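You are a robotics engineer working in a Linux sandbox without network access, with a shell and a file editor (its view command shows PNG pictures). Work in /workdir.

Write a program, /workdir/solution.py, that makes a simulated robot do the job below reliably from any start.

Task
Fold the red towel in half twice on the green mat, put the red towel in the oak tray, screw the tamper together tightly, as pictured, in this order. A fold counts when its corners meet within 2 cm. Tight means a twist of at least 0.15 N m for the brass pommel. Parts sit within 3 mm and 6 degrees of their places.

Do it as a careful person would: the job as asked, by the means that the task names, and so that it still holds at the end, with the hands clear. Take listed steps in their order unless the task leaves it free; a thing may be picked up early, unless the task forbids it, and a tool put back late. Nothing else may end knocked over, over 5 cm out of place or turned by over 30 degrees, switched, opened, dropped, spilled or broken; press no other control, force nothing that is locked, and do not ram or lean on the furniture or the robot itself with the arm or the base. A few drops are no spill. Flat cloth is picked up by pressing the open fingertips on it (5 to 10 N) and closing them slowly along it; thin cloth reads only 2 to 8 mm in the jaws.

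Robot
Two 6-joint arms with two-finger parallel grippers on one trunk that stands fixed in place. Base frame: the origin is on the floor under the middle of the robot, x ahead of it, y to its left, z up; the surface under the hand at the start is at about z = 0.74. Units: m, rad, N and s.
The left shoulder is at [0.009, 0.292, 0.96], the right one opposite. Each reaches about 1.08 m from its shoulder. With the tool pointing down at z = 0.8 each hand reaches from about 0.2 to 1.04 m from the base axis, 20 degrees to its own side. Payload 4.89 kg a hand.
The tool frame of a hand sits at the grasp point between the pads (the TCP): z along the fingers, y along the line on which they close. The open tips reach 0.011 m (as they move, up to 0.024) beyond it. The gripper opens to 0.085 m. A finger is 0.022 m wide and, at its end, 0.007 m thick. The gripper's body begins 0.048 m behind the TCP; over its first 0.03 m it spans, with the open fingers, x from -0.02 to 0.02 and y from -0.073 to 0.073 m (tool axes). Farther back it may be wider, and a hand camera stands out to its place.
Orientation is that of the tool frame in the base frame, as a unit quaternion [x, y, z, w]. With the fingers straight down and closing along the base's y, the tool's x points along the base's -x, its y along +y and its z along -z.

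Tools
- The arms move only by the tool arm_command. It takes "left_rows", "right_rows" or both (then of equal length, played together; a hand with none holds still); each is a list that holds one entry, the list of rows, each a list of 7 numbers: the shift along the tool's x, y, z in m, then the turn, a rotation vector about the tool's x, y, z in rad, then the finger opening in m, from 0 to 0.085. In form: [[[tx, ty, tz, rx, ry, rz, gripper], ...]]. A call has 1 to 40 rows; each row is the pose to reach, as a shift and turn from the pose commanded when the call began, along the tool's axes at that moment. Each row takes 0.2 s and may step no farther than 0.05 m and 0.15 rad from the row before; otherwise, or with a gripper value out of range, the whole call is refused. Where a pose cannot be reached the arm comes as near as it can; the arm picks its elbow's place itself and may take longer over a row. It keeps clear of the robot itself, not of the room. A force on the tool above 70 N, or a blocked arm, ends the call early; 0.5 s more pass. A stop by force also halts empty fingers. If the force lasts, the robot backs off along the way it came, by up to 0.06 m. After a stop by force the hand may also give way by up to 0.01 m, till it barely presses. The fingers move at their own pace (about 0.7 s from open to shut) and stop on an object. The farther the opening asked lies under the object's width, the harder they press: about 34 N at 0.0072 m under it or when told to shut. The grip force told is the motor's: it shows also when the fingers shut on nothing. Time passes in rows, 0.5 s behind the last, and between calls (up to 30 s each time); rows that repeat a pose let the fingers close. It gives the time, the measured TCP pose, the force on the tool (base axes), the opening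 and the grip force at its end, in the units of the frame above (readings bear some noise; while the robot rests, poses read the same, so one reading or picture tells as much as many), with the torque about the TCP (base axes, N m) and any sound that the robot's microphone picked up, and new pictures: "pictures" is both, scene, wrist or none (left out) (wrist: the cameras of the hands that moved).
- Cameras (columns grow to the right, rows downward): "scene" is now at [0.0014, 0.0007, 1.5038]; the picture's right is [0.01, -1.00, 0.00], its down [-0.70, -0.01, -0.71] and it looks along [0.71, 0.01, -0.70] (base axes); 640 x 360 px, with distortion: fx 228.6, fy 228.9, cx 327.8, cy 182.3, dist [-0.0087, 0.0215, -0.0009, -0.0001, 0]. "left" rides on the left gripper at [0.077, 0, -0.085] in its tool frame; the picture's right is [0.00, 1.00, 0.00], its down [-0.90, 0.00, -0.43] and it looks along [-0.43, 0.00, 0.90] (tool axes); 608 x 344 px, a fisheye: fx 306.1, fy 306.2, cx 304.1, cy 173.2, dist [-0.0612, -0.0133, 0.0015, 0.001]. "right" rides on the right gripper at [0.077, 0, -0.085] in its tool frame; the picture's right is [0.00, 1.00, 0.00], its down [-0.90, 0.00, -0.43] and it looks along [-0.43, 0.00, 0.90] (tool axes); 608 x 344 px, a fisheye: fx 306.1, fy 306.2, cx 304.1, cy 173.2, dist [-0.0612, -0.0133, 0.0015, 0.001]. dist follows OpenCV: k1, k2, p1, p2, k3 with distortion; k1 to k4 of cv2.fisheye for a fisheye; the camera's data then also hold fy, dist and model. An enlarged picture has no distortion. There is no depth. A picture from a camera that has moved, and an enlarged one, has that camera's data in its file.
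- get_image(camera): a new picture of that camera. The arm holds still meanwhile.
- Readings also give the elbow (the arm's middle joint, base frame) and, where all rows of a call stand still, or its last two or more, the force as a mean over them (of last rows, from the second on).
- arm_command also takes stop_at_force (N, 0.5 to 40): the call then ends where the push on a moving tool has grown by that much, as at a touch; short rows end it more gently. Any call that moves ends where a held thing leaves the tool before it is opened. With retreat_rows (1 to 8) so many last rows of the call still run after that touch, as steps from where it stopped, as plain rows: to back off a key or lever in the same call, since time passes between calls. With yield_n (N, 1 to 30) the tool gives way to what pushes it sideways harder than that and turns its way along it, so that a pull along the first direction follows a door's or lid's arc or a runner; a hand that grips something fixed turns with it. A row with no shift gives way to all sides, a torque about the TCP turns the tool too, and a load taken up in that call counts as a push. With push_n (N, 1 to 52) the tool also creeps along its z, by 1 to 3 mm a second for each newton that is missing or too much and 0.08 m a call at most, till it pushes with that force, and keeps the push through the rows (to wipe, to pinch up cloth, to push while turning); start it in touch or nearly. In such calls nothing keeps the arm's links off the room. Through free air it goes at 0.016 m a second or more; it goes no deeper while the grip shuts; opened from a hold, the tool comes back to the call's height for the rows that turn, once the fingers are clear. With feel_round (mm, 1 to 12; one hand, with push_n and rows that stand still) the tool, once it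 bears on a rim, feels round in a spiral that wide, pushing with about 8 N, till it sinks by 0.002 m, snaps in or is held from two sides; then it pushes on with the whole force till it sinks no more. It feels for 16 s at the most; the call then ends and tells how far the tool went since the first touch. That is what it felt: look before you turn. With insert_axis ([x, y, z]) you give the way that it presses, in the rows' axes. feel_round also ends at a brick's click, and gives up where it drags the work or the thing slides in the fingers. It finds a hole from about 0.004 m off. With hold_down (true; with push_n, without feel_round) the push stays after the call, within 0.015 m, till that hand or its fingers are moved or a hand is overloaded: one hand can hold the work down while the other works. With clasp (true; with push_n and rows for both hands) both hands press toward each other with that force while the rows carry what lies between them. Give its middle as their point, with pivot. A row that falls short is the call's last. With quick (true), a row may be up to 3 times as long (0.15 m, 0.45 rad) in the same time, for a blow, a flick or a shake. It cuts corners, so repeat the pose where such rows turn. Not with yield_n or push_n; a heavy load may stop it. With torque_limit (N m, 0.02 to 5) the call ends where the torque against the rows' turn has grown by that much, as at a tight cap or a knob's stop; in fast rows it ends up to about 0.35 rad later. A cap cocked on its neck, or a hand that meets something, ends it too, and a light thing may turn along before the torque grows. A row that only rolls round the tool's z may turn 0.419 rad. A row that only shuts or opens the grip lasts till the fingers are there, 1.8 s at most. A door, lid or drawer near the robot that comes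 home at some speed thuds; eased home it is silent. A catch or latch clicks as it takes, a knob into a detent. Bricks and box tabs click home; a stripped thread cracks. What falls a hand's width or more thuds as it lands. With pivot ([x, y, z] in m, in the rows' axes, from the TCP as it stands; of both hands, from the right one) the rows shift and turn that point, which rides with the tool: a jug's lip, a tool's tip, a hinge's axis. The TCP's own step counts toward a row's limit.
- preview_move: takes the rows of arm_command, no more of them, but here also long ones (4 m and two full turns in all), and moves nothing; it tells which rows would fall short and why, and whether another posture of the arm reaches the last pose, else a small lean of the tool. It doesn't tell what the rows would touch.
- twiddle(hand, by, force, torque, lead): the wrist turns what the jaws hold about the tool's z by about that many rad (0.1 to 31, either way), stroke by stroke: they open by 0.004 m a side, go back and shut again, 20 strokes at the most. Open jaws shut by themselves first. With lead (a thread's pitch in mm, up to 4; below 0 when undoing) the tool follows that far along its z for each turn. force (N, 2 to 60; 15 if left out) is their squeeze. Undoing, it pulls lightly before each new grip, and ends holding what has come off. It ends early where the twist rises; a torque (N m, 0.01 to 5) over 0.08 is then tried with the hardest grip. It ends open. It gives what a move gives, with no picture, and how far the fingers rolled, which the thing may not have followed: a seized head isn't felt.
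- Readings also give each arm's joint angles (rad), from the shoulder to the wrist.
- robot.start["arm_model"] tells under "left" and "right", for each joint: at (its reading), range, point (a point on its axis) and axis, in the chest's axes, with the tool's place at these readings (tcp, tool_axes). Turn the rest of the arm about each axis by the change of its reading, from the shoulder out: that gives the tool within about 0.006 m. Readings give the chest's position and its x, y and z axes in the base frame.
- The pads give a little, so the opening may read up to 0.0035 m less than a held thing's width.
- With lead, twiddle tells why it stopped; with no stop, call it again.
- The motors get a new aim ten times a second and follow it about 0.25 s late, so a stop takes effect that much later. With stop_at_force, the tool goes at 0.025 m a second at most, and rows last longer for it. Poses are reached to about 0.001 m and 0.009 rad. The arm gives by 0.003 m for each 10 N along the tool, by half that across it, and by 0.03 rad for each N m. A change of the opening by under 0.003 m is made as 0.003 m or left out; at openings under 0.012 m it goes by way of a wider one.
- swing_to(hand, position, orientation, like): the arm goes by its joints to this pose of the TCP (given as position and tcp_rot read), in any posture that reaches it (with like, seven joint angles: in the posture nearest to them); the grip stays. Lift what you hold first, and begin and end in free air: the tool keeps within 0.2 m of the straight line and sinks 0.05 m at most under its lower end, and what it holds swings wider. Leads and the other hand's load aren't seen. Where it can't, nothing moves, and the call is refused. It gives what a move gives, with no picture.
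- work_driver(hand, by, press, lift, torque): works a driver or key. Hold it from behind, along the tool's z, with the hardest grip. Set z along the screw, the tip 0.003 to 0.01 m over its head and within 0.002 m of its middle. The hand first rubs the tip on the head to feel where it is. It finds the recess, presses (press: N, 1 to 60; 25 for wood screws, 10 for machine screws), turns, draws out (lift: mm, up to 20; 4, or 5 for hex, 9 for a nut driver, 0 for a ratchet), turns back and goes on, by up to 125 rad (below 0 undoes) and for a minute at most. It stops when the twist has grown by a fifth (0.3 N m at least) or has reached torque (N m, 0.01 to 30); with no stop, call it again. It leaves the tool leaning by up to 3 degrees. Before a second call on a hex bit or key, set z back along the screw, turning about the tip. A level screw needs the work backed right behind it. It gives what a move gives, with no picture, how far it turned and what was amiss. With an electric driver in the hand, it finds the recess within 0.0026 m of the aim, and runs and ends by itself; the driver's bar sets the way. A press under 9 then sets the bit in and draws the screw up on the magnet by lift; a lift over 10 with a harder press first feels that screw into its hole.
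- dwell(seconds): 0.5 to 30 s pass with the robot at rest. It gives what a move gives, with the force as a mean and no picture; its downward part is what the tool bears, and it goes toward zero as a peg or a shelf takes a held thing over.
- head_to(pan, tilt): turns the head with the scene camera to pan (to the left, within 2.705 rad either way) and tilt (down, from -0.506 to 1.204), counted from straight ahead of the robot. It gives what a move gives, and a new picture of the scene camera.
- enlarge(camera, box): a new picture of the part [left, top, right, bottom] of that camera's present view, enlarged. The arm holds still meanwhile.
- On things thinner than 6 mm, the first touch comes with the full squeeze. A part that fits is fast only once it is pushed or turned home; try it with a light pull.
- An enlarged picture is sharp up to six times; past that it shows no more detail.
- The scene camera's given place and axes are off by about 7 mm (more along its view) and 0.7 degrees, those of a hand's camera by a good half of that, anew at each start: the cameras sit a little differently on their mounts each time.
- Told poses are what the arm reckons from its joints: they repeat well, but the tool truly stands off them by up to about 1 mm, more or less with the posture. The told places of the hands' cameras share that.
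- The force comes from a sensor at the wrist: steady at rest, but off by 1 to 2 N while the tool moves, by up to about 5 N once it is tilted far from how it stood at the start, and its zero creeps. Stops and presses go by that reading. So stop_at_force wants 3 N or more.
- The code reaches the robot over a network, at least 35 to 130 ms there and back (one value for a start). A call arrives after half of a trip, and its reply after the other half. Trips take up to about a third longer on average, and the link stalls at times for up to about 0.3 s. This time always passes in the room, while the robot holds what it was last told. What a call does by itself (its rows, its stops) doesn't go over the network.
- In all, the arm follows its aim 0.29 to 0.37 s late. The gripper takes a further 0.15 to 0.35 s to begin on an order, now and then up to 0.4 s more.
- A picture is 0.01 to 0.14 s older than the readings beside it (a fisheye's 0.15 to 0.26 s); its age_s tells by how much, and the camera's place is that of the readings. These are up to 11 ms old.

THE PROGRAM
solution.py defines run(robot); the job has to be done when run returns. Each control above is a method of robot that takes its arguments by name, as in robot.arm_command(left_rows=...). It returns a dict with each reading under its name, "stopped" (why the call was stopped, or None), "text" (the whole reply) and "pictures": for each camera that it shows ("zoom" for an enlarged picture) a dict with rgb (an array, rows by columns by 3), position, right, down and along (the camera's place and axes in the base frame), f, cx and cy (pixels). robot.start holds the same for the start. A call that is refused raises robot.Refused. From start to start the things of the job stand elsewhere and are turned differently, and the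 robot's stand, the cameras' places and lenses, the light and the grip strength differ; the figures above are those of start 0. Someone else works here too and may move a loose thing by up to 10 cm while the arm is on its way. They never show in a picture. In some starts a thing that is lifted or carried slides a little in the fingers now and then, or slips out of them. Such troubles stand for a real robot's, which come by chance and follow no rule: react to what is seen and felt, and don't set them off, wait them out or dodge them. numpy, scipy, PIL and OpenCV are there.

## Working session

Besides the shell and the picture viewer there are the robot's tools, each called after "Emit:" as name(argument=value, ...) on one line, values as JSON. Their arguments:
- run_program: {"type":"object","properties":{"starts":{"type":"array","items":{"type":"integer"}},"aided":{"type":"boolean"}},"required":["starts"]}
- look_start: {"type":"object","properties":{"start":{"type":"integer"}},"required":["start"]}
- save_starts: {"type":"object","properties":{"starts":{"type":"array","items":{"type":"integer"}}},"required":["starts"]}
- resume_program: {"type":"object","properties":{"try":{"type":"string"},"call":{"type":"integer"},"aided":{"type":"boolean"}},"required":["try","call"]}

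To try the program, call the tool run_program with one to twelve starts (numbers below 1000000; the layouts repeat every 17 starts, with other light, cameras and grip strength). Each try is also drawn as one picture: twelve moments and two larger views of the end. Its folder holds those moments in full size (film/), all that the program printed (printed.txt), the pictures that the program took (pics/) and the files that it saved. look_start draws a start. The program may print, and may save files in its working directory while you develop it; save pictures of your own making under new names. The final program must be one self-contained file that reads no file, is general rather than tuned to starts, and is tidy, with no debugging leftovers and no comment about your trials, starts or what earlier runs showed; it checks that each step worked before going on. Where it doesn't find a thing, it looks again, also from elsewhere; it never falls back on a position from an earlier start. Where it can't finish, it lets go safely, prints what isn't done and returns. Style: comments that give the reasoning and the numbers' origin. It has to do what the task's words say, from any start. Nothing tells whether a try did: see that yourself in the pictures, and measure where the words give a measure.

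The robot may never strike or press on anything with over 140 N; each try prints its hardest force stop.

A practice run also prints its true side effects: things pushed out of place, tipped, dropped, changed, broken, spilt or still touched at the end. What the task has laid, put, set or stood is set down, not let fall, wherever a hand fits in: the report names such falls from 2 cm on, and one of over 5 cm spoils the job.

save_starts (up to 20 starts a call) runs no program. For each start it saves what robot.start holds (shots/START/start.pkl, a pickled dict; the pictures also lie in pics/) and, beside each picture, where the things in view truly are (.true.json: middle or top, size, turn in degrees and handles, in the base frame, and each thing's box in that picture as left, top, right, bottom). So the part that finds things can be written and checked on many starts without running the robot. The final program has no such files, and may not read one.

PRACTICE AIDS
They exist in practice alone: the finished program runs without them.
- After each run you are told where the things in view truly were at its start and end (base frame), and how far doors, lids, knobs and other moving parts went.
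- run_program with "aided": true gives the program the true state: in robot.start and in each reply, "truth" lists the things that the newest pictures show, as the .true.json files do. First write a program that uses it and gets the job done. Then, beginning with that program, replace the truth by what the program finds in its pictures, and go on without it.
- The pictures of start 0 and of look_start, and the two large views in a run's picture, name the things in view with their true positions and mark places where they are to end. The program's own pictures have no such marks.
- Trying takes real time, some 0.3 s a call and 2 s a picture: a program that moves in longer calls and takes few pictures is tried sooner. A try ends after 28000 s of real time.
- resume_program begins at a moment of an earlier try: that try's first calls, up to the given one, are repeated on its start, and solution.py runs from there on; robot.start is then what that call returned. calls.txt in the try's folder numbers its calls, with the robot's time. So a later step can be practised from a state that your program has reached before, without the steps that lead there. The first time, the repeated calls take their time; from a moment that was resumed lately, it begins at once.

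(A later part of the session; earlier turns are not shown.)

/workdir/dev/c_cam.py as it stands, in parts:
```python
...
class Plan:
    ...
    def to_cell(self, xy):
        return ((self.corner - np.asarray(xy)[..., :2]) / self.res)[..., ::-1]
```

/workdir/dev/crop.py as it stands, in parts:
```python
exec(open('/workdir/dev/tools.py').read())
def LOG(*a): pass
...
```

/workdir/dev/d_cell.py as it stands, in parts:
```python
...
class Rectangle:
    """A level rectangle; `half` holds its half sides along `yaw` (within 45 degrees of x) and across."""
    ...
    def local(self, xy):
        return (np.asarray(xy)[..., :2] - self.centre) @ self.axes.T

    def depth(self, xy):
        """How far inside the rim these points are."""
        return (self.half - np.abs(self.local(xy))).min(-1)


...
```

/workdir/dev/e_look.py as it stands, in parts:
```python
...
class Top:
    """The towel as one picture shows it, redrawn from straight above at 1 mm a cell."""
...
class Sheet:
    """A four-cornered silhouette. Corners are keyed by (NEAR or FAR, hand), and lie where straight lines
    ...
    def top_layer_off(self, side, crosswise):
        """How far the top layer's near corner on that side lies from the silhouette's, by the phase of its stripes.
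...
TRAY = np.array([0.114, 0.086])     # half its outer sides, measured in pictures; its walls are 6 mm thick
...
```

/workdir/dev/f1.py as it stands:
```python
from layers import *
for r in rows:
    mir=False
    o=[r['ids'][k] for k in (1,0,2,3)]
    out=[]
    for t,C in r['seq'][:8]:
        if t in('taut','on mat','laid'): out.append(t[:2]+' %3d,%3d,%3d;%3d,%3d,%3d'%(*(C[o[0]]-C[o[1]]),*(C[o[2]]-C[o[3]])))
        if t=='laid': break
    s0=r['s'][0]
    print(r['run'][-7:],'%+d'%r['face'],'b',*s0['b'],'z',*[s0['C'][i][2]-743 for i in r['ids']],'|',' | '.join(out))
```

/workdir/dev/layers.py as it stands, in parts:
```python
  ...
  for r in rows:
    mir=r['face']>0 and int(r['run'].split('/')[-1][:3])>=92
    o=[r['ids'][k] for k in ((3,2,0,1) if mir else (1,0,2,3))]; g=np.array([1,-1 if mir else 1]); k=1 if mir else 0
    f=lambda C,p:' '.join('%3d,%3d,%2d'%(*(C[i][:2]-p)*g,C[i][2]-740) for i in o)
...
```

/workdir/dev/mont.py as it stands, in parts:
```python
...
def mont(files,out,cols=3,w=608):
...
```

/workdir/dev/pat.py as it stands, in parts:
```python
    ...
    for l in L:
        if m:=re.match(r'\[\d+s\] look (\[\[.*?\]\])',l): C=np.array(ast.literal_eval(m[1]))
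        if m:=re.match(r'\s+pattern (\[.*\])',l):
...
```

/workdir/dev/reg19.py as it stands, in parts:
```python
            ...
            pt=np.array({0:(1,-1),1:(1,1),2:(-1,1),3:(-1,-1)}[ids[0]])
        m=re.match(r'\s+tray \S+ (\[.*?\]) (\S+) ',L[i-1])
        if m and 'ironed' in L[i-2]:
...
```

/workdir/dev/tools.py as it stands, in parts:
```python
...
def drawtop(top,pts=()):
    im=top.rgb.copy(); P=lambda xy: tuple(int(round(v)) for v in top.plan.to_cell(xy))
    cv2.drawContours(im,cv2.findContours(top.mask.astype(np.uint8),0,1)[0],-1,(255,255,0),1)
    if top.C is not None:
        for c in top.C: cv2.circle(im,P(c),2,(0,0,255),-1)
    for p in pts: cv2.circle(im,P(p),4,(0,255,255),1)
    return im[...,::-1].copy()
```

Emit:
run_program(starts=[207,185,303,312,316,324,325,313,314,315,317,318], aided=true)

```text
start 207: the program ran to its end; ended at 346 s after 189 calls; force stops 0; side effects: none; picture: runs/093_start207/film.png
truly, at the start (base frame, m): red towel middle [0.783, -0.088, 0.763], its own corners [[0.728, -0.098, 0.743], [0.813, -0.185, 0.749], [0.817, -0.104, 0.795], [0.804, 0.027, 0.743]], 25% lying open; green mat top [0.745, -0.095, 0.742], turned -90.0 degrees; towel tray top [0.723, 0.239, 0.746], turned -91.0 degrees; tamping disc middle [1.057, -0.33, 0.777], turned -48.0 degrees; blue levelling collar middle [0.655, -0.357, 0.745], turned 100.0 degrees; walnut tamper grip middle [0.827, -0.474, 0.758], turned -178.0 degrees; brass pommel middle [0.758, -0.362, 0.749], turned -57.0 degrees; new seal middle [0.675, -0.503, 0.745], turned -90.0 degrees; brass crown disc middle [0.655, -0.581, 0.745], turned -90.0 degrees; oak tray middle [0.723, 0.239, 0.754], turned -91.0 degrees; cracked seal middle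 [0.76, -0.503, 0.745], turned -90.0 degrees; knurled nut middle [0.655, -0.653, 0.748], turned -90.0 degrees
truly, at the end (base frame, m): red towel middle [0.724, -0.079, 0.745], its own corners [[0.628, 0.002, 0.744], [0.611, -0.233, 0.76], [0.837, -0.245, 0.753], [0.843, 0.063, 0.768]], 83% lying open; green mat top [0.745, -0.095, 0.742], turned -90.0 degrees; towel tray top [0.723, 0.239, 0.746], turned -91.0 degrees; tamping disc middle [1.057, -0.33, 0.777], turned -48.0 degrees; blue levelling collar middle [0.655, -0.357, 0.745], turned 100.0 degrees; walnut tamper grip middle [0.827, -0.474, 0.758], turned -178.0 degrees; brass pommel middle [0.758, -0.362, 0.749], turned -57.0 degrees; new seal middle [0.675, -0.503, 0.745], turned -90.0 degrees; cracked seal middle [0.76, -0.503, 0.745], turned -90.0 degrees; brass crown disc middle [0.655, -0.581, 0.745], turned -90.0 degrees; knurled nut middle [0.655, -0.653, 0.748], turned -90.0 degrees; yellow tray middle [0.72, -0.76, 0.751], turned -90.0 degrees; leaflet middle [1.039, -0.028, 0.873], turned -91.0 degrees; leaflet middle [1.009, -0.67, 0.873], turned -90.0 degrees
the towel's layers have slid apart; trying again

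start 185: the program ran to its end; ended at 362 s after 187 calls; force stops 0; side effects: none; picture: runs/093_start185/film.png
truly, at the start (base frame, m): red towel middle [0.798, 0.028, 0.76], its own corners [[0.74, -0.005, 0.743], [0.846, -0.066, 0.75], [0.858, -0.021, 0.743], [0.757, 0.139, 0.743]], 23% lying open; green mat top [0.745, 0.005, 0.742], turned -90.0 degrees; towel tray top [0.746, 0.333, 0.746], turned -89.0 degrees; tamping disc middle [0.711, -0.32, 0.777], turned 31.0 degrees; blue levelling collar middle [0.808, -0.279, 0.745], turned -69.0 degrees; walnut tamper grip middle [0.94, -0.072, 0.758], turned 13.0 degrees; brass pommel middle [0.896, -0.257, 0.749], turned -62.0 degrees; new seal middle [0.675, -0.403, 0.745], turned -90.0 degrees; brass crown disc middle [0.655, -0.481, 0.745], turned -90.0 degrees; cracked seal middle [0.76, -0.403, 0.745], turned -90.0 degrees; knurled nut middle [0.655, -0.553, 0.748], turned -90.0 degrees; oak tray middle [0.746, 0.333, 0.754], turned -89.0 degrees; yellow tray middle [0.72, -0.66, 0.751], turned -90.0 degrees
truly, at the end (base frame, m): red towel middle [0.747, 0.333, 0.75], its own corners [[0.663, 0.279, 0.752], [0.664, 0.28, 0.759], [0.667, 0.278, 0.76], [0.669, 0.286, 0.766]], 26% lying open; green mat top [0.745, 0.005, 0.742], turned -90.0 degrees; towel tray top [0.746, 0.333, 0.746], turned -89.0 degrees; tamping disc middle [0.711, -0.32, 0.777], turned 31.0 degrees; blue levelling collar middle [0.808, -0.279, 0.745], turned -69.0 degrees; walnut tamper grip middle [0.94, -0.072, 0.758], turned 13.0 degrees; brass pommel middle [0.896, -0.257, 0.749], turned -62.0 degrees; new seal middle [0.675, -0.403, 0.745], turned -90.0 degrees; cracked seal middle [0.76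, -0.403, 0.745], turned -90.0 degrees; brass crown disc middle [0.655, -0.481, 0.745], turned -90.0 degrees; oak tray middle [0.746, 0.333, 0.754], turned -89.0 degrees; knurled nut middle [0.655, -0.553, 0.748], turned -90.0 degrees; yellow tray middle [0.72, -0.66, 0.751], turned -90.0 degrees; leaflet middle [1.009, -0.57, 0.873], turned -90.0 degrees

start 303: the program ran to its end; ended at 246 s after 118 calls; force stops 0; side effects: none; picture: runs/093_start303/film.png
truly, at the start (base frame, m): red towel middle [0.731, 0.002, 0.76], its own corners [[0.675, -0.051, 0.745], [0.786, -0.076, 0.746], [0.798, -0.062, 0.743], [0.667, 0.106, 0.744]], 22% lying open; towel tray top [0.725, 0.335, 0.746], turned -96.0 degrees; tamping disc middle [0.909, -0.269, 0.777], turned 93.0 degrees; blue levelling collar middle [0.765, -0.276, 0.745], turned 75.0 degrees; walnut tamper grip middle [0.688, -0.272, 0.758], turned -161.0 degrees; brass pommel middle [0.859, -0.342, 0.749], turned 149.0 degrees; new seal middle [0.675, -0.403, 0.745], turned -90.0 degrees; oak tray middle [0.725, 0.335, 0.754], turned -96.0 degrees; brass crown disc middle [0.655, -0.481, 0.745], turned -90.0 degrees; cracked seal middle [0.76, -0.403, 0.745], turned -90.0 degrees; knurled nut middle [0.655, -0.553, 0.748], turned -90.0 degrees
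truly, at the end (base frame, m): red towel middle [0.72, 0.334, 0.75], its own corners [[0.632, 0.285, 0.747], [0.627, 0.287, 0.751], [0.63, 0.285, 0.754], [0.632, 0.292, 0.756]], 26% lying open; green mat top [0.745, 0.005, 0.742], turned -90.0 degrees; towel tray top [0.725, 0.335, 0.746], turned -96.0 degrees; tamping disc middle [0.909, -0.269, 0.777], turned 93.0 degrees; blue levelling collar middle [0.765, -0.276, 0.745], turned 75.0 degrees; walnut tamper grip middle [0.688, -0.272, 0.758], turned -161.0 degrees; brass pommel middle [0.859, -0.342, 0.749], turned 149.0 degrees; new seal middle [0.675, -0.403, 0.745], turned -90.0 degrees; cracked seal middle [0.76, -0.403, 0.745], turned -90.0 degrees; brass crown disc middle [0.655, -0.481, 0.745], turned -90.0 degrees; oak tray middle [0.725, 0.335, 0.754], turned -96.0 degrees; knurled nut middle [0.655, -0.553, 0.748], turned -90.0 degrees; yellow tray middle [0.72, -0.66, 0.751], turned -90.0 degrees; leaflet middle [1.009, -0.57, 0.873], turned -90.0 degrees

start 312: the program ran to its end; ended at 228 s after 122 calls; force stops 0; side effects: none; picture: runs/093_start312/film.png
truly, at the start (base frame, m): red towel middle [0.882, 0.06, 0.76], its own corners [[0.809, 0.048, 0.745], [0.879, -0.044, 0.746], [0.907, -0.039, 0.745], [0.905, 0.193, 0.743]], 25% lying open; green mat top [0.845, 0.005, 0.742], turned -90.0 degrees; towel tray top [0.863, 0.351, 0.746], turned -93.0 degrees; tamping disc middle [1.043, -0.284, 0.777], turned -63.0 degrees; blue levelling collar middle [0.881, -0.296, 0.745], turned -7.0 degrees; walnut tamper grip middle [0.73, -0.26, 0.758], turned 67.0 degrees; brass pommel middle [0.763, -0.333, 0.749], turned 57.0 degrees; new seal middle [0.775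, -0.403, 0.745], turned -90.0 degrees; brass crown disc middle [0.755, -0.481, 0.745], turned -90.0 degrees; knurled nut middle [0.755, -0.553, 0.748], turned -90.0 degrees; oak tray middle [0.863, 0.351, 0.754], turned -93.0 degrees; cracked seal middle [0.86, -0.403, 0.745], turned -90.0 degrees; yellow tray middle [0.82, -0.66, 0.751], turned -90.0 degrees
truly, at the end (base frame, m): red towel middle [0.858, 0.35, 0.75], its own corners [[0.777, 0.294, 0.747], [0.773, 0.294, 0.756], [0.771, 0.294, 0.759], [0.78, 0.303, 0.767]], 26% lying open; green mat top [0.845, 0.005, 0.742], turned -90.0 degrees; towel tray top [0.863, 0.351, 0.746], turned -93.0 degrees; tamping disc middle [1.043, -0.284, 0.777], turned -63.0 degrees; blue levelling collar middle [0.881, -0.296, 0.745], turned -7.0 degrees; walnut tamper grip middle [0.73, -0.26, 0.758], turned 67.0 degrees; brass pommel middle [0.763, -0.333, 0.749], turned 57.0 degrees; new seal middle [0.775, -0.403, 0.745], turned -90.0 degrees; cracked seal middle [0.86, -0.403, 0.745], turned -90.0 degrees; brass crown disc middle [0.755, -0.481, 0.745], turned -90.0 degrees; oak tray middle [0.863, 0.351, 0.754], turned -93.0 degrees; knurled nut middle [0.755, -0.553, 0.748], turned -90.0 degrees; yellow tray middle [0.82, -0.66, 0.751], turned -90.0 degrees; leaflet middle [1.109, -0.57, 0.873], turned -90.0 degrees; leaflet middle [1.14, 0.083, 0.873], turned -89.0 degrees

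start 316: the program ran to its end; ended at 354 s after 191 calls; force stops 0; side effects: none; picture: runs/093_start316/film.png
truly, at the start (base frame, m): red towel middle [0.903, 0.003, 0.763], its own corners [[0.847, -0.022, 0.743], [0.929, -0.102, 0.761], [0.949, -0.042, 0.749], [0.892, 0.107, 0.743]], 22% lying open; green mat top [0.845, 0.005, 0.742], turned -90.0 degrees; towel tray top [0.828, 0.324, 0.746], turned -89.0 degrees; tamping disc middle [0.976, -0.301, 0.777], turned 133.0 degrees; blue levelling collar middle [0.875, -0.304, 0.745], turned -64.0 degrees; walnut tamper grip middle [0.783, -0.327, 0.758], turned 38.0 degrees; brass pommel middle [0.75, -0.262, 0.749], turned -146.0 degrees; new seal middle [0.775, -0.403, 0.745], turned -90.0 degrees; brass crown disc middle [0.755, -0.481, 0.745], turned -90.0 degrees; cracked seal middle [0.86, -0.403, 0.745], turned -90.0 degrees; knurled nut middle [0.755, -0.553, 0.748], turned -90.0 degrees; oak tray middle [0.828, 0.324, 0.754], turned -89.0 degrees
truly, at the end (base frame, m): red towel middle [0.899, 0.045, 0.75], its own corners [[0.941, 0.034, 0.759], [0.929, -0.129, 0.743], [0.771, -0.059, 0.749], [0.878, 0.18, 0.743]], 42% lying open; green mat top [0.845, 0.005, 0.742], turned -90.0 degrees; towel tray top [0.828, 0.324, 0.746], turned -89.0 degrees; tamping disc middle [0.976, -0.301, 0.777], turned 133.0 degrees; blue levelling collar middle [0.875, -0.304, 0.745], turned -64.0 degrees; walnut tamper grip middle [0.783, -0.327, 0.758], turned 38.0 degrees; brass pommel middle [0.75, -0.262, 0.749], turned -146.0 degrees; new seal middle [0.775, -0.403, 0.745], turned -90.0 degrees; cracked seal middle [0.86, -0.403, 0.745], turned -90.0 degrees; brass crown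 disc middle [0.755, -0.481, 0.745], turned -90.0 degrees; knurled nut middle [0.755, -0.553, 0.748], turned -90.0 degrees; yellow tray middle [0.82, -0.66, 0.751], turned -90.0 degrees; leaflet middle [1.109, -0.57, 0.873], turned -90.0 degrees; oak tray middle [0.828, 0.324, 0.754], turned -89.0 degrees; leaflet middle [1.178, -0.121, 0.873], turned -100.0 degrees

start 324: the program ran to its end; ended at 260 s after 139 calls; force stops 0; side effects: none; picture: runs/093_start324/film.png
truly, at the start (base frame, m): red towel middle [0.83, -0.013, 0.76], its own corners [[0.754, -0.026, 0.746], [0.821, -0.111, 0.744], [0.84, -0.098, 0.759], [0.848, 0.105, 0.744]], 21% lying open; green mat top [0.845, 0.005, 0.742], turned -90.0 degrees; towel tray top [0.842, 0.336, 0.746], turned -90.0 degrees; tamping disc middle [0.814, -0.321, 0.777], turned -137.0 degrees; blue levelling collar middle [0.912, -0.229, 0.746], turned -125.0 degrees; walnut tamper grip middle [0.935, -0.33, 0.758], turned 19.0 degrees; brass pommel middle [0.72, -0.236, 0.749], turned 7.0 degrees; brass crown disc middle [0.755, -0.481, 0.745], turned -90.0 degrees; new seal middle [0.775, -0.403, 0.745], turned -90.0 degrees; knurled nut middle [0.755, -0.553, 0.748], turned -90.0 degrees; cracked seal middle [0.86, -0.403, 0.745], turned -90.0 degrees; yellow tray middle [0.82, -0.66, 0.751], turned -90.0 degrees
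truly, at the end (base frame, m): red towel middle [0.841, 0.337, 0.754], its own corners [[0.76, 0.388, 0.759], [0.772, 0.389, 0.755], [0.763, 0.397, 0.75], [0.758, 0.393, 0.761]], 25% lying open; green mat top [0.845, 0.005, 0.742], turned -90.0 degrees; towel tray top [0.842, 0.336, 0.746], turned -90.0 degrees; tamping disc middle [0.814, -0.321, 0.777], turned -137.0 degrees; blue levelling collar middle [0.912, -0.229, 0.746], turned -125.0 degrees; walnut tamper grip middle [0.935, -0.33, 0.758], turned 19.0 degrees; brass pommel middle [0.72, -0.236, 0.749], turned 7.0 degrees; new seal middle [0.775, -0.403, 0.745], turned -90.0 degrees; cracked seal middle [0.86, -0.403, 0.745], turned -90.0 degrees; oak tray middle [0.842, 0.336, 0.754], turned -90.0 degrees; brass crown disc middle [0.755, -0.481, 0.745], turned -90.0 degrees; knurled nut middle [0.755, -0.553, 0.748], turned -90.0 degrees; yellow tray middle [0.82, -0.66, 0.751], turned -90.0 degrees; leaflet middle [1.109, -0.57, 0.873], turned -90.0 degrees

start 325: the program ran to its end; ended at 392 s after 216 calls; force stops 0; side effects: none; picture: runs/093_start325/film.png
truly, at the start (base frame, m): red towel middle [0.862, 0.061, 0.762], its own corners [[0.81, 0.041, 0.744], [0.916, -0.017, 0.745], [0.929, 0.005, 0.747], [0.796, 0.152, 0.743]], 20% lying open; green mat top [0.845, 0.005, 0.742], turned -90.0 degrees; towel tray top [0.814, 0.347, 0.746], turned -93.0 degrees; tamping disc middle [0.955, -0.303, 0.777], turned 157.0 degrees; blue levelling collar middle [0.877, -0.252, 0.745], turned -93.0 degrees; walnut tamper grip middle [0.72, -0.26, 0.758], turned -9.0 degrees; brass pommel middle [0.784, -0.312, 0.749], turned 55.0 degrees; new seal middle [0.775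, -0.403, 0.745], turned -90.0 degrees; brass crown disc middle [0.755, -0.481, 0.745], turned -90.0 degrees; knurled nut middle [0.755, -0.553, 0.748], turned -90.0 degrees; cracked seal middle [0.86, -0.403, 0.745], turned -90.0 degrees; oak tray middle [0.814, 0.347, 0.754], turned -93.0 degrees; yellow tray middle [0.82, -0.66, 0.751], turned -90.0 degrees
truly, at the end (base frame, m): red towel middle [0.845, 0.047, 0.744], its own corners [[0.742, 0.231, 0.746], [0.727, -0.11, 0.743], [0.958, -0.126, 0.753], [0.962, 0.185, 0.743]], 95% lying open; green mat top [0.845, 0.005, 0.742], turned -90.0 degrees; towel tray top [0.814, 0.347, 0.746], turned -93.0 degrees; tamping disc middle [0.955, -0.303, 0.777], turned 157.0 degrees; blue levelling collar middle [0.877, -0.252, 0.745], turned -93.0 degrees; walnut tamper grip middle [0.72, -0.26, 0.758], turned -9.0 degrees; brass pommel middle [0.784, -0.312, 0.749], turned 55.0 degrees; new seal middle [0.775, -0.403, 0.745], turned -90.0 degrees; cracked seal middle [0.86, -0.403, 0.745], turned -90.0 degrees; brass crown disc middle [0.755, -0.481, 0.745], turned -90.0 degrees; knurled nut middle [0.755, -0.553, 0.748], turned -90.0 degrees; yellow tray middle [0.82, -0.66, 0.751], turned -90.0 degrees; leaflet middle [1.109, -0.57, 0.873], turned -90.0 degrees

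start 313: the program ran to its end; ended at 348 s after 186 calls; force stops 0; side effects: none; picture: runs/093_start313/film.png
truly, at the start (base frame, m): red towel middle [0.746, 0.007, 0.762], its own corners [[0.693, -0.021, 0.743], [0.791, -0.085, 0.749], [0.799, -0.05, 0.743], [0.687, 0.12, 0.744]], 22% lying open; green mat top [0.745, 0.005, 0.742], turned -90.0 degrees; towel tray top [0.707, 0.329, 0.746], turned -93.0 degrees; tamping disc middle [0.657, -0.235, 0.777], turned -125.0 degrees; blue levelling collar middle [0.998, -0.165, 0.745], turned 75.0 degrees; walnut tamper grip middle [0.841, -0.295, 0.758], turned 47.0 degrees; brass pommel middle [0.597, -0.343, 0.749], turned -39.0 degrees; oak tray middle [0.707, 0.329, 0.754], turned -93.0 degrees; new seal middle [0.675, -0.403, 0.745], turned -90.0 degrees; brass crown disc middle [0.655, -0.481, 0.745], turned -90.0 degrees; cracked seal middle [0.76, -0.403, 0.745], turned -90.0 degrees; knurled nut middle [0.655, -0.553, 0.748], turned -90.0 degrees
truly, at the end (base frame, m): red towel middle [0.717, -0.031, 0.754], its own corners [[0.733, 0.082, 0.748], [0.663, 0.078, 0.743], [0.779, 0.009, 0.743], [0.769, -0.016, 0.757]], 28% lying open; green mat top [0.745, 0.005, 0.742], turned -90.0 degrees; towel tray top [0.707, 0.329, 0.746], turned -93.0 degrees; tamping disc middle [0.657, -0.235, 0.777], turned -125.0 degrees; blue levelling collar middle [0.998, -0.165, 0.745], turned 75.0 degrees; walnut tamper grip middle [0.841, -0.295, 0.758], turned 47.0 degrees; brass pommel middle [0.597, -0.343, 0.749], turned -39.0 degrees; new seal middle [0.675, -0.403, 0.745], turned -90.0 degrees; cracked seal middle [0.76, -0.403, 0.745], turned -90.0 degrees; brass crown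 disc middle [0.655, -0.481, 0.745], turned -90.0 degrees; knurled nut middle [0.655, -0.553, 0.748], turned -90.0 degrees; yellow tray middle [0.72, -0.66, 0.751], turned -90.0 degrees; leaflet middle [1.009, -0.57, 0.873], turned -90.0 degrees; oak tray middle [0.707, 0.329, 0.754], turned -93.0 degrees; leaflet middle [1.059, 0.101, 0.873], turned -89.0 degrees

start 314: the program ran to its end; ended at 333 s after 177 calls; force stops 0; side effects: none; picture: runs/093_start314/film.png
truly, at the start (base frame, m): red towel middle [0.763, 0.007, 0.76], its own corners [[0.69, 0.002, 0.743], [0.752, -0.091, 0.747], [0.785, -0.05, 0.771], [0.826, 0.122, 0.743]], 24% lying open; green mat top [0.745, 0.005, 0.742], turned -90.0 degrees; towel tray top [0.713, 0.328, 0.746], turned -91.0 degrees; tamping disc middle [0.917, -0.284, 0.777], turned 153.0 degrees; blue levelling collar middle [0.752, -0.317, 0.745], turned -62.0 degrees; walnut tamper grip middle [0.836, -0.266, 0.758], turned -44.0 degrees; brass pommel middle [0.679, -0.235, 0.749], turned -20.0 degrees; new seal middle [0.675, -0.403, 0.745], turned -90.0 degrees; brass crown disc middle [0.655, -0.481, 0.745], turned -90.0 degrees; knurled nut middle [0.655, -0.553, 0.748], turned -90.0 degrees; cracked seal middle [0.76, -0.403, 0.745], turned -90.0 degrees; oak tray middle [0.713, 0.328, 0.754], turned -91.0 degrees
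truly, at the end (base frame, m): red towel middle [0.698, 0.055, 0.762], its own corners [[0.717, 0.061, 0.743], [0.705, 0.068, 0.743], [0.717, 0.03, 0.749], [0.721, 0.037, 0.743]], 13% lying open; green mat top [0.745, 0.005, 0.742], turned -90.0 degrees; towel tray top [0.713, 0.328, 0.746], turned -91.0 degrees; tamping disc middle [0.917, -0.284, 0.777], turned 153.0 degrees; blue levelling collar middle [0.752, -0.317, 0.745], turned -62.0 degrees; walnut tamper grip middle [0.836, -0.266, 0.758], turned -44.0 degrees; brass pommel middle [0.679, -0.235, 0.749], turned -20.0 degrees; new seal middle [0.675, -0.403, 0.745], turned -90.0 degrees; cracked seal middle [0.76, -0.403, 0.745], turned -90.0 degrees; brass crown disc middle [0.655, -0.481, 0.745], turned -90.0 degrees; knurled nut middle [0.655, -0.553, 0.748], turned -90.0 degrees; yellow tray middle [0.72, -0.66, 0.751], turned -90.0 degrees; leaflet middle [1.009, -0.57, 0.873], turned -90.0 degrees; oak tray middle [0.713, 0.328, 0.754], turned -91.0 degrees
the towel does not lie folded in the tray; trying again

start 315: the program ran to its end; ended at 349 s after 180 calls; force stops 0; side effects: none; picture: runs/093_start315/film.png
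truly, at the start (base frame, m): red towel middle [0.766, 0.001, 0.758], its own corners [[0.706, 0.003, 0.743], [0.702, -0.126, 0.745], [0.819, -0.067, 0.743], [0.793, 0.129, 0.743]], 28% lying open; green mat top [0.745, 0.005, 0.742], turned -90.0 degrees; towel tray top [0.799, 0.342, 0.746], turned -86.0 degrees; tamping disc middle [0.94, -0.198, 0.777], turned -71.0 degrees; blue levelling collar middle [0.773, -0.303, 0.745], turned 172.0 degrees; walnut tamper grip middle [0.651, -0.27, 0.758], turned 45.0 degrees; brass pommel middle [1.046, -0.179, 0.749], turned 30.0 degrees; new seal middle [0.675, -0.403, 0.745], turned -90.0 degrees; brass crown disc middle [0.655, -0.481, 0.745], turned -90.0 degrees; oak tray middle [0.799, 0.342, 0.754], turned -86.0 degrees; cracked seal middle [0.76, -0.403, 0.745], turned -90.0 degrees; knurled nut middle [0.655, -0.553, 0.748], turned -90.0 degrees; leaflet middle [1.046, 0.118, 0.873], turned -93.0 degrees
truly, at the end (base frame, m): red towel middle [0.765, 0.037, 0.75], its own corners [[0.613, 0.172, 0.743], [0.749, 0.047, 0.754], [0.823, -0.16, 0.752], [0.828, 0.159, 0.759]], 46% lying open; green mat top [0.745, 0.005, 0.742], turned -90.0 degrees; towel tray top [0.799, 0.342, 0.746], turned -86.0 degrees; tamping disc middle [0.94, -0.198, 0.777], turned -71.0 degrees; blue levelling collar middle [0.773, -0.303, 0.745], turned 172.0 degrees; walnut tamper grip middle [0.651, -0.27, 0.758], turned 45.0 degrees; brass pommel middle [1.046, -0.179, 0.749], turned 30.0 degrees; new seal middle [0.675, -0.403, 0.745], turned -90.0 degrees; cracked seal middle [0.76, -0.403, 0.745], turned -90.0 degrees; brass crown disc middle [0.655, -0.481, 0.745], turned -90.0 degrees; knurled nut middle [0.655, -0.553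, 0.748], turned -90.0 degrees; yellow tray middle [0.72, -0.66, 0.751], turned -90.0 degrees; leaflet middle [1.046, 0.118, 0.873], turned -93.0 degrees; leaflet middle [1.009, -0.57, 0.873], turned -90.0 degrees

start 317: the program ran to its end; ended at 398 s after 208 calls; force stops 0; side effects: none; picture: runs/093_start317/film.png
truly, at the start (base frame, m): red towel middle [0.776, -0.03, 0.76], its own corners [[0.72, -0.046, 0.743], [0.806, -0.128, 0.749], [0.827, -0.101, 0.743], [0.73, 0.079, 0.743]], 22% lying open; green mat top [0.795, -0.045, 0.742], turned -90.0 degrees; towel tray top [0.856, 0.287, 0.746], turned -92.0 degrees; tamping disc middle [0.894, -0.356, 0.777], turned -170.0 degrees; blue levelling collar middle [0.952, -0.129, 0.747], turned 16.0 degrees; walnut tamper grip middle [0.786, -0.31, 0.758], turned -46.0 degrees; brass pommel middle [0.683, -0.333, 0.749], turned 114.0 degrees; new seal middle [0.725, -0.453, 0.745], turned -90.0 degrees; cracked seal middle [0.81, -0.453, 0.745], turned -90.0 degrees; brass crown disc middle [0.705, -0.531, 0.745], turned -90.0 degrees; knurled nut middle [0.705, -0.603, 0.748], turned -90.0 degrees; oak tray middle [0.856, 0.287, 0.754], turned -92.0 degrees
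truly, at the end (base frame, m): red towel middle [0.852, 0.298, 0.754], its own corners [[0.774, 0.364, 0.75], [0.779, 0.364, 0.753], [0.776, 0.36, 0.747], [0.782, 0.361, 0.75]], 25% lying open; green mat top [0.795, -0.045, 0.742], turned -90.0 degrees; towel tray top [0.856, 0.287, 0.746], turned -92.0 degrees; tamping disc middle [0.894, -0.356, 0.777], turned -170.0 degrees; blue levelling collar middle [0.952, -0.129, 0.747], turned 16.0 degrees; walnut tamper grip middle [0.786, -0.31, 0.758], turned -46.0 degrees; brass pommel middle [0.683, -0.333, 0.749], turned 114.0 degrees; new seal middle [0.725, -0.453, 0.745], turned -90.0 degrees; cracked seal middle [0.81, -0.453, 0.745], turned -90.0 degrees; oak tray middle [0.856, 0.287, 0.754], turned -92.0 degrees; brass crown disc middle [0.705, -0.531, 0.745], turned -90.0 degrees; knurled nut middle [0.705, -0.603, 0.748], turned -90.0 degrees; yellow tray middle [0.77, -0.71, 0.751], turned -90.0 degrees; leaflet middle [1.059, -0.62, 0.873], turned -90.0 degrees; leaflet middle [1.119, -0.146, 0.873], turned -94.0 degrees

start 318: the program ran to its end; ended at 421 s after 225 calls; force stops 0; side effects: none; picture: runs/093_start318/film.png
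truly, at the start (base frame, m): red towel middle [0.784, -0.039, 0.759], its own corners [[0.705, -0.056, 0.747], [0.779, -0.14, 0.748], [0.804, -0.127, 0.743], [0.795, 0.085, 0.743]], 22% lying open; green mat top [0.745, -0.045, 0.742], turned -90.0 degrees; towel tray top [0.725, 0.304, 0.746], turned -92.0 degrees; tamping disc middle [0.622, -0.355, 0.777], turned -159.0 degrees; blue levelling collar middle [1.004, -0.252, 0.745], turned -12.0 degrees; walnut tamper grip middle [0.878, -0.34, 0.758], turned -83.0 degrees; brass pommel middle [0.747, -0.323, 0.749], turned 40.0 degrees; oak tray middle [0.725, 0.304, 0.754], turned -92.0 degrees; new seal middle [0.675, -0.453, 0.745], turned -90.0 degrees; brass crown disc middle [0.655, -0.531, 0.745], turned -90.0 degrees; knurled nut middle [0.655, -0.603, 0.748], turned -90.0 degrees; cracked seal middle [0.76, -0.453, 0.745], turned -90.0 degrees
truly, at the end (base frame, m): red towel middle [0.724, 0.301, 0.75], its own corners [[0.64, 0.356, 0.76], [0.639, 0.351, 0.76], [0.639, 0.351, 0.747], [0.638, 0.347, 0.753]], 26% lying open; green mat top [0.745, -0.045, 0.742], turned -90.0 degrees; towel tray top [0.725, 0.304, 0.746], turned -92.0 degrees; tamping disc middle [0.622, -0.355, 0.777], turned -159.0 degrees; blue levelling collar middle [1.004, -0.252, 0.745], turned -12.0 degrees; walnut tamper grip middle [0.878, -0.34, 0.758], turned -83.0 degrees; brass pommel middle [0.747, -0.323, 0.749], turned 40.0 degrees; new seal middle [0.675, -0.453, 0.745], turned -90.0 degrees; cracked seal middle [0.76, -0.453, 0.745], turned -90.0 degrees; oak tray middle [0.725, 0.304, 0.754], turned -92.0 degrees; brass crown disc middle [0.655, -0.531, 0.745], turned -90.0 degrees; knurled nut middle [0.655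, -0.603, 0.748], turned -90.0 degrees; yellow tray middle [0.72, -0.71, 0.751], turned -90.0 degrees; leaflet middle [1.009, -0.62, 0.873], turned -90.0 degrees
```

```bash
cd /workdir/dev; sed -i "s/mir=r\['face'\]>0 and int(r\['run'\].split('\/')\[-1\]\[:3\])>=92/mir=r['face']>0 and int(r['run'].split('\/')[-1][:3])>=92; full=int(r['run'].split('\/')[-1][:3])>=93/; s/((3,2,0,1) if mir else/((0,1,3,2) if mir and full else (3,2,0,1) if mir else/" layers.py; python3 layers.py ../runs/093_*; sed -i "s/o=\[r\['ids'\]\[k\] for k in (1,0,2,3)\]/o=[r['ids'][k] for k in ((0,1,3,2) if r['face']>0 else (1,0,2,3))]/" f1.py; python3 f1.py ../runs/093_* | cut -c1-175; grep -H "MISHAP\|HARDSTOP" ../runs/093_*/log.txt | cut -c9-130
```

```text
093_317 -1 pk  6   5, -2, 4   0, -5, 2   6, -5, 2   1, -7,-11 top [-4, 4] b 10 | end  8/ 8   2, -1,13  -3, -1,10   5, -4,10  -1, -5, 7 END
093_318 -1 pk 12   2, -6,15   4, -2,14   2,-14, 9   1,-10,-4 top [-3, -1] b 3 | end  9/13   0, -4,20   1,  1,20  -1, -8,13   0, -4, 7 END
093_324 -1 pk 13  13, -5,10   4, -8,12   0, -5,16   5,  1,-1 top [1, 0] b 8 | end 14/15  20, -3,15   8, -4,19   6,  1,21  11,  5,10 END
093_314 -1 pk 10  15, -7,16  11, -5,17   5, -6,18   6, -2,-8 top [6, -1] b 10 | end 16/19  23,-12,18  20, -7,18  12, -6,19  11, -1, 7 tray
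093_207 +1 pk  8   8, -4, 1   4, -8,-1   4,-12,-5   3,-11,-8 top [3, 2] b 12 | end  5/ 6  23,  3,12  20,  1, 9  20, -1, 8  23,  2, 7 part
093_303 +1 pk  6   3, -7,17   1, -2,16   0, -8,13   6, -5,-11 top [0, -1] b 6 | end  7/11   6, -7,16   4,  0,14   1, -2,11   6,  0, 7 END
093_185 +1 pk  7   5, -6,16   4, -2, 9   2, -4, 7   0, -1,-4 top [-3, 4] b 7 | end  9/16  21, -9,26  19, -1,20  16, -3,19  15, -2,12 END
093_312 +1 pk 13  11, -4,17   1,  2, 8   5,  1, 7  14, -3,-11 top [3, 1] b 3 | end 12/22  13, -9,27   4,  0,19   6,  0,16  10,  0, 7 END
093_185 +1 b 7 5 0 3 z 10 0 0 17 | ta  14, -4,  3;-32, 22, 12 | on   1, -3, -8; 10, 12, 18 | la   7, -7, -9;  3, 16, 24
093_207 +1 b 0 8 3 5 z 0 0 0 0 | ta   3, -2,  5;-10,  2,  3 | on   6,  4, -5; -2,  3,  1 | la   6,  5, -3; -1,  3,  4
093_303 +1 b 2 3 3 2 z 0 0 6 22 | ta   3, -6,  6;-37, 15, 10 | on   2, -7, -1;  3, 15, 21 | la   1, -8, -1; -7, 14, 28
093_312 +1 b 6 2 3 4 z 10 3 7 20 | ta  16, -9,  0;-40, 13, 14 | on   8, -1,-11;  3,  1, 23 | la   9, -1,-11; -1,  2, 32
093_314 -1 b 5 4 4 8 z 0 1 17 12 | ta  -3,  5,  0;-43,-14,  4 | on  -1,  7,  0;  1,-17, 20 | la  -1,  5,  0; -8,-14, 29
093_317 -1 b 2 7 5 0 z 7 0 15 9 | ta   6, 10,  5;-33,-12, 21 | on   2, -1, -8; 14, -5, 18 | la   4,  0, -6;  6, -3, 29
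093_318 -1 b 3 3 1 0 z 0 0 15 22 | ta   7,  4, -6;-47, -9, -2 | on  -2,  7,  0;  1,-19, 20 | la  -2,  7, -2;-11,-17, 27
093_324 -1 b 4 7 7 3 z 0 0 22 3 | ta  -2, -4,  7;-44,-19, 10 | on   7,  0, -3;  3,-15, 19 | la   4,  2, -2;  1,-16, 21
093_start207/log.txt:MISHAP the towel's layers have slid apart
093_start314/log.txt:MISHAP the towel does not lie folded in the tray
```

```bash
cd /workdir/runs; for r in 207 314; do grep -B8 MISHAP 093_start$r/log.txt | cut -c1-200; ls 093_start$r/*top.jpg | tr '\n' ' '; done; cat ../dev/mont.py | head -30
```

```text
[224s] laid [[647,191,769],[645,191,774],[645,187,774],[647,184,774]] 0.24 [9,4,5,4,7,7] w 4.3 40.0 
[225s] open [[648,192,771],[644,194,777],[643,191,778],[644,188,778]] 0.25 [9,3,7,3,9,6] w 20.3 40.0 
[227s] combed [[648,186,771],[644,189,775],[644,187,778],[646,184,780]] 0.26 [9,4,6,4,8,7] w 20.3 40.0 
[229s] free [[637,181,747],[634,184,748],[634,182,749],[637,180,752]] 0.26 [5,2,4,5,4,6] w 20.3 40.0 
  tray 0.8920000195503235 [0.723, 0.238] 0.0 true [0.723, 0.239, 0.746] -91.0
[232s] look [[637,181,747],[634,184,748],[634,182,749],[637,180,752]] 0.26 [5,2,4,5,4,6] w 85.1 40.0 
  sheet 0.269 box [193, 134] -0.06 d [174, 192] w [125, 127] [645, 305] 2 [614, 183] 8 [819, 292] 2 [806, 165] 0
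  top layer [17.698, -7.534]
MISHAP the towel's layers have slid apart
093_start207/d001_top.jpg 093_start207/d003_top.jpg 093_start207/d005_top.jpg 093_start207/d006_top.jpg 093_start207/d008_top.jpg 093_start207/d009_top.jpg 093_start207/d013_top.jpg 093_start207/d014_top.jpg 093_start207/d015_top.jpg 093_start207/d016_top.jpg 093_start207/d019_top.jpg 093_start207/d021_top.jpg 093_start207/d023_top.jpg   tray 0.6520000100135803 [0.715, 0.329] 0.0 true [0.713, 0.328, 0.746] -91.0
[273s] laid [[652,382,769],[652,376,767],[636,378,756],[643,385,769]] 0.2 [9,20,6,16,21,13] w 4.1 40.5 
[275s] open [[648,384,769],[649,378,769],[634,379,757],[643,384,773]] 0.2 [6,19,6,19,19,9] w 20.0 40.5 
[276s] combed [[649,386,771],[650,381,770],[642,395,765],[644,387,775]] 0.21 [6,17,5,13,13,10] w 20.0 40.5 
[278s] free [[641,386,758],[644,381,758],[632,392,747],[633,387,759]] 0.21 [8,20,6,13,15,13] w 20.0 40.5 
  tray 0.8370000123977661 [0.711, 0.329] -1.719 true [0.713, 0.328, 0.746] -91.0
[282s] look [[641,386,758],[644,381,758],[632,392,747],[633,387,759]] 0.21 [8,20,6,13,15,13] w 85.3 40.5 
  sheet 0.215 box [202, 106] -0.15 d [196, 228] w [95, 106] [621, 393] 11 [592, 303] 23 [816, 369] 11 [817, 263] 16
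MISHAP the towel does not lie folded in the tray
093_start314/d001_top.jpg 093_start314/d003_top.jpg 093_start314/d005_top.jpg 093_start314/d007_top.jpg 093_start314/d008_top.jpg 093_start314/d010_top.jpg 093_start314/d011_top.jpg 093_start314/d015_top.jpg 093_start314/d016_top.jpg 093_start314/d017_top.jpg 093_start314/d018_top.jpg 093_start314/d021_top.jpg import sys,cv2,numpy as np,os
def mont(files,out,cols=3,w=608):
    ims=[]
    for f in files:
        im=cv2.imread(f) if isinstance(f,str) else f
        im=cv2.resize(im,(w,int(im.shape[0]*w/im.shape[1])),interpolation=cv2.INTER_AREA if im.shape[1]>w else cv2.INTER_CUBIC)
        if isinstance(f,str): cv2.putText(im,os.path.basename(f)[:-4],(4,16),0,0.55,(0,255,255),1)
        ims.append(im)
    rows=[]
    for i in range(0,len(ims),cols):
        r=ims[i:i+cols]; h=max(x.shape[0] for x in r)
        r=[np.pad(x,((0,h-x.shape[0]),(0,0),(0,0))) for x in r]
        while len(r)<cols: r.append(r[0]*0)
        rows.append(np.hstack(r))
    cv2.imwrite(out,np.vstack(rows))
if __name__=='__main__':
    import os; mont([f for f in sys.argv[4:] if os.path.exists(f)],sys.argv[1],int(sys.argv[2]),int(sys.argv[3]))
```

```bash
cd /workdir/runs; python3 ../dev/mont.py /workdir/dev/m.png 3 480 093_start207/d016_top.jpg 093_start207/d019_top.jpg 093_start314/d018_top.jpg 093_start314/d021_top.jpg $(ls 093_start312/*top.jpg | tail -1) $(ls 093_start185/*top.jpg | tail -1); for r in 207 314; do grep -A14 "top layer" 093_start$r/log.txt | head -12| cut -c1-150; done
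```

```text
  top layer [3.541, -2.558]
  tray 0.9049999713897705 [0.723, 0.238] 0.0 true [0.723, 0.239, 0.746] -91.0
  pitch 0.45
[201s] clamped [[558,-187,756],[553,-186,759],[554,-190,760],[554,-193,762]] 0.26 [9,4,6,4,6,8] w 4.0 40.0 
  free True
[205s] hangs [[785,-175,969],[783,-174,974],[784,-177,975],[786,-181,975]] 0.09 [9,3,5,4,6,8] w 4.0 40.0 
[209s] laid [[638,-187,770],[635,-187,775],[636,-190,776],[637,-194,776]] 0.2 [9,3,6,4,7,7] w 4.0 40.0 
[211s] open [[638,-187,769],[635,-187,774],[636,-190,775],[637,-193,775]] 0.21 [9,3,6,3,7,6] w 20.0 40.0 
[213s] shut [[637,-187,770],[635,-187,775],[635,-190,776],[637,-194,777]] 0.2 [10,3,5,5,7,8] w 4.0 40.0 
[219s] over tray [[792,193,993],[790,194,999],[791,190,999],[793,187,999]] 0.1 [9,4,6,4,7,8] w 4.0 40.0 
  tray 0.8130000233650208 [0.723, 0.236] 0.0 true [0.723, 0.239, 0.746] -91.0
[224s] laid [[647,191,769],[645,191,774],[645,187,774],[647,184,774]] 0.24 [9,4,5,4,7,7] w 4.3 40.0 
  top layer [6.678, -1.651]
  tray 0.8529999852180481 [0.711, 0.329] -1.719 true [0.713, 0.328, 0.746] -91.0
  pitch 0.45
[251s] clamped [[569,138,765],[568,134,763],[558,139,746],[559,142,762]] 0.26 [11,20,5,16,22,12] w 4.1 40.5 
  free True
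[255s] hangs [[796,126,969],[796,122,967],[775,123,960],[788,129,974]] 0.08 [10,22,4,20,23,13] w 4.1 40.5 
[259s] laid [[650,139,773],[651,135,770],[640,143,765],[641,144,774]] 0.17 [10,14,5,9,13,14] w 4.1 40.5 
[261s] open [[654,141,773],[655,137,772],[642,143,764],[649,142,778]] 0.18 [7,16,4,16,15,10] w 20.0 40.5 
[263s] shut [[650,140,770],[651,136,769],[640,143,762],[640,144,771]] 0.18 [11,15,4,9,13,14] w 4.1 40.5 
[268s] over tray [[795,374,990],[795,369,988],[779,375,983],[787,378,994]] 0.08 [10,18,5,14,17,13] w 4.1 40.5 
  tray 0.6520000100135803 [0.715, 0.329] 0.0 true [0.713, 0.328, 0.746] -91.0
[273s] laid [[652,382,769],[652,376,767],[636,378,756],[643,385,769]] 0.2 [9,20,6,16,21,13] w 4.1 40.5 
```

View /workdir/dev/m.png

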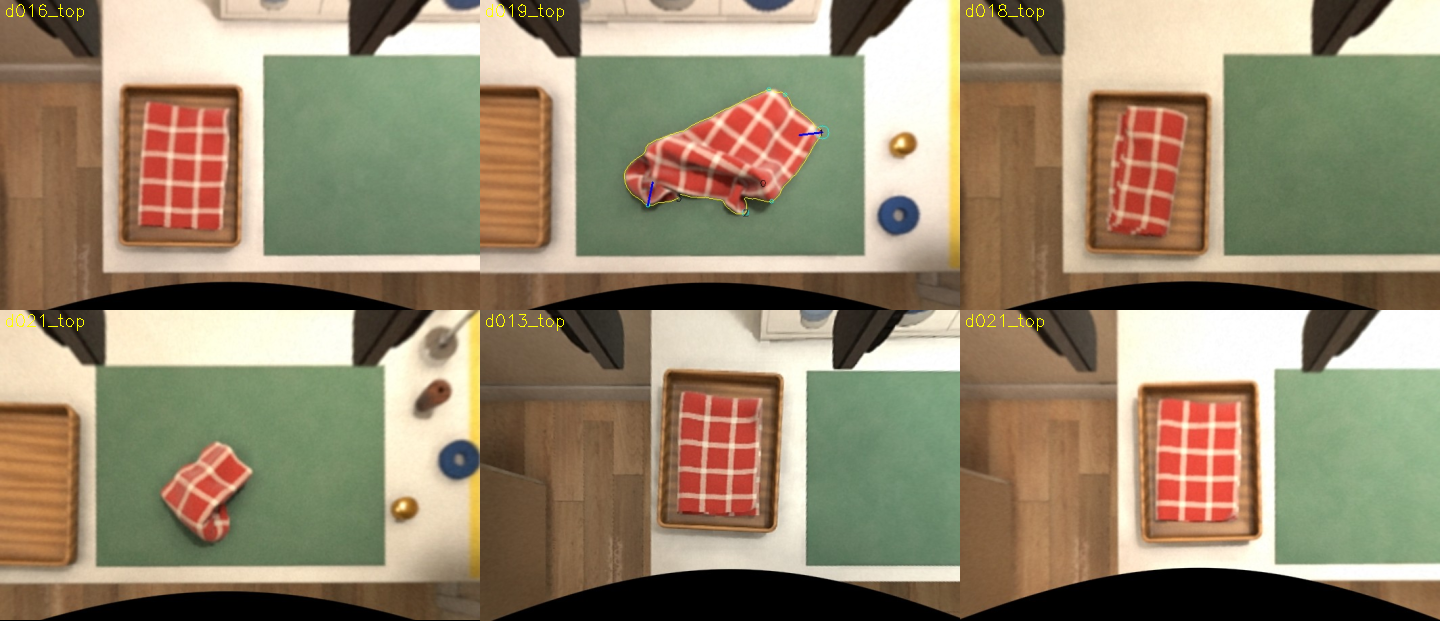

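```bash
cd /workdir/dev; sed -n 12,30p tools.py; grep -n "def KEEP" -A10 dbg.py; ls ../runs/093_start207 | head -60 | tr '\n' ' '
```

```text
    d=eval(open(f[:-3]+'txt').read()); mat=Rectangle(*d['mat'])
    class V:
        def sample(s,p):
            im=cv2.imread(f)[...,::-1]; d=p.shape[0]-im.shape[0]; e=p.shape[1]-im.shape[1]
            return cv2.copyMakeBorder(im,d//2,d-d//2,e//2,e-e//2,cv2.BORDER_REPLICATE)
    top=Top(V(),mat); top.C=None if d['C'] is None else np.array(d['C']); top.mat=mat
    return top
def drawtop(top,pts=()):
    im=top.rgb.copy(); P=lambda xy: tuple(int(round(v)) for v in top.plan.to_cell(xy))
    cv2.drawContours(im,cv2.findContours(top.mask.astype(np.uint8),0,1)[0],-1,(255,255,0),1)
    if top.C is not None:
        for c in top.C: cv2.circle(im,P(c),2,(0,0,255),-1)
    for p in pts: cv2.circle(im,P(p),4,(0,255,255),1)
    return im[...,::-1].copy()
20:def KEEP(cell,top):
21-    C=TW(cell.arms,'look'); SAVE('top',top.rgb)
22-    cv2.imwrite(f'k{_N[0]:03d}.png',top.rgb[...,::-1])
23-    with open(f'k{_N[0]:03d}.txt','w') as f: f.write(repr(dict(C=None if C is None else C.tolist(),mat=[cell.mat.centre.tolist(),cell.mat.half.tolist(),float(cell.mat.yaw)])))
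24-    top.n=_N[0]
25-def AID(cell,tips):
26-    C=np.array(_TRUTH['red towel']['own_corners'])
27-    for t in tips: t.corner=float(np.linalg.norm(C[:,:2]-t.xy,axis=1).min()<0.012)
28-def MARK(top,tips,pinches):
29-    im=top.rgb.copy(); P=lambda xy: tuple(int(round(v)) for v in top.plan.to_cell(xy))
30-    cv2.drawContours(im,cv2.findContours(top.mask.astype(np.uint8),0,1)[0],-1,(255,255,0),1)
calls.txt d001_top.jpg d002_sheet.jpg d003_top.jpg d004_sheet.jpg d005_top.jpg d006_top.jpg d007_hem.jpg d008_top.jpg d009_top.jpg d010_tray.jpg d011_tray.jpg d012_tray.jpg d013_top.jpg d014_top.jpg d015_top.jpg d016_top.jpg d017_tray.jpg d018_sheet.jpg d019_top.jpg d020_sheet.jpg d021_top.jpg d022_sheet.jpg d023_top.jpg film film.png k001.png k001.txt k003.png k003.txt k005.png k005.txt k006.png k006.txt k008.png k008.txt k009.png k009.txt k013.png k013.txt k014.png k014.txt k015.png k015.txt k016.png k016.txt k019.png k019.txt k021.png k021.txt k023.png k023.txt log.txt pics printed.txt solution.py 
```

```bash
cd /workdir/dev; cat > intray.py <<'E'
exec(open('/workdir/dev/tools.py').read())
import ast
def LOG(*a): pass
def cases(dirs):
  for d in dirs:
    L=open(d+'/log.txt').read().split('\n'); ks=sorted(glob.glob(d+'/k*.png')); n=0; tray=None; prev=''; face=0; cw=0; seen=False
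    for l in L:
        if m:=re.match(r'\s+tray \S+ (\[.*?\]) (\S+)',l): tray=Rectangle(ast.literal_eval(m[1]),TRAY,np.radians(float(m[2])))
        if m:=re.match(r'\s+pattern (\[.*?\])',l): p=np.sign(ast.literal_eval(m[1])); face,cw=p[0]*p[1],p[0]
        if re.match(r'\[\d+s\] look',l):
            if prev.strip().startswith('tray') and n<len(ks):
                f=ks[n]; t=eval(open(f[:-3]+'txt').read()); mat=Rectangle(*t['mat'])
                class V:
                    def sample(s,p): return cv2.imread(f)[...,::-1].copy()
                top=Top(V(),mat,mat.local(tray.centre)[1],tray); top.C=np.array(t['C'])
                yield d[-12:].replace('start',''),top,tray,face,cw
            n+=1
        prev=l
if __name__=='__main__':
  ims=[]
  for name,top,tray,face,cw in cases(sys.argv[1:]):
    s=Sheet(top); im=drawtop(top,s.corners.values()); c=top.plan.to_cell(tray.centre).astype(int)
    im=im[max(c[1]-125,0):c[1]+125,c[0]-95:c[0]+95].copy(); cv2.putText(im,name,(2,12),0,0.4,(255,0,0)); ims.append(im)
    side='left' if face<0 else 'right'
    print(name,face,(s.depths*1000).astype(int),(s.widths*1000).astype(int),'off %.0f'%(s.top_layer_off(side,cw)*1000),'in %.0f'%(tray.depth(top.outline).min()*1000),'true',int(1000*max(np.linalg.norm(a-b) for a in top.C for b in top.C)))
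  mont(ims,'m.png',6,270)
E
python3 intray.py ../runs/093_* ../runs/092_start{302,303,311}
```

```text
093_185 1.0 [193 186] [129 122] off 9 in 10 true 16
093_207 1.0 [174 192] [125 127] off 19 in 13 true 6
093_303 1.0 [187 173] [127 126] off 4 in 15 true 11
093_312 1.0 [195 171] [123 126] off 3 in 15 true 22
093_314 -1.0 [196 228] [ 95 106] off 20 in 12 true 19
093_317 -1.0 [168 185] [114 125] off 10 in 10 true 8
093_318 -1.0 [171 179] [124 133] off 5 in 10 true 13
093_324 -1.0 [181 192] [114 122] off 10 in 15 true 15
092_302 -1.0 [178 203] [121 122] off 3 in 9 true 16
092_303 1.0 [194 174] [121 130] off 5 in 10 true 15
092_303 1.0 [192 177] [123 128] off 7 in 9 true 13
092_311 -1.0 [184 185] [127 120] off 13 in 11 true 15
092_311 -1.0 [187 178] [128 119] off 13 in 10 true 16
```

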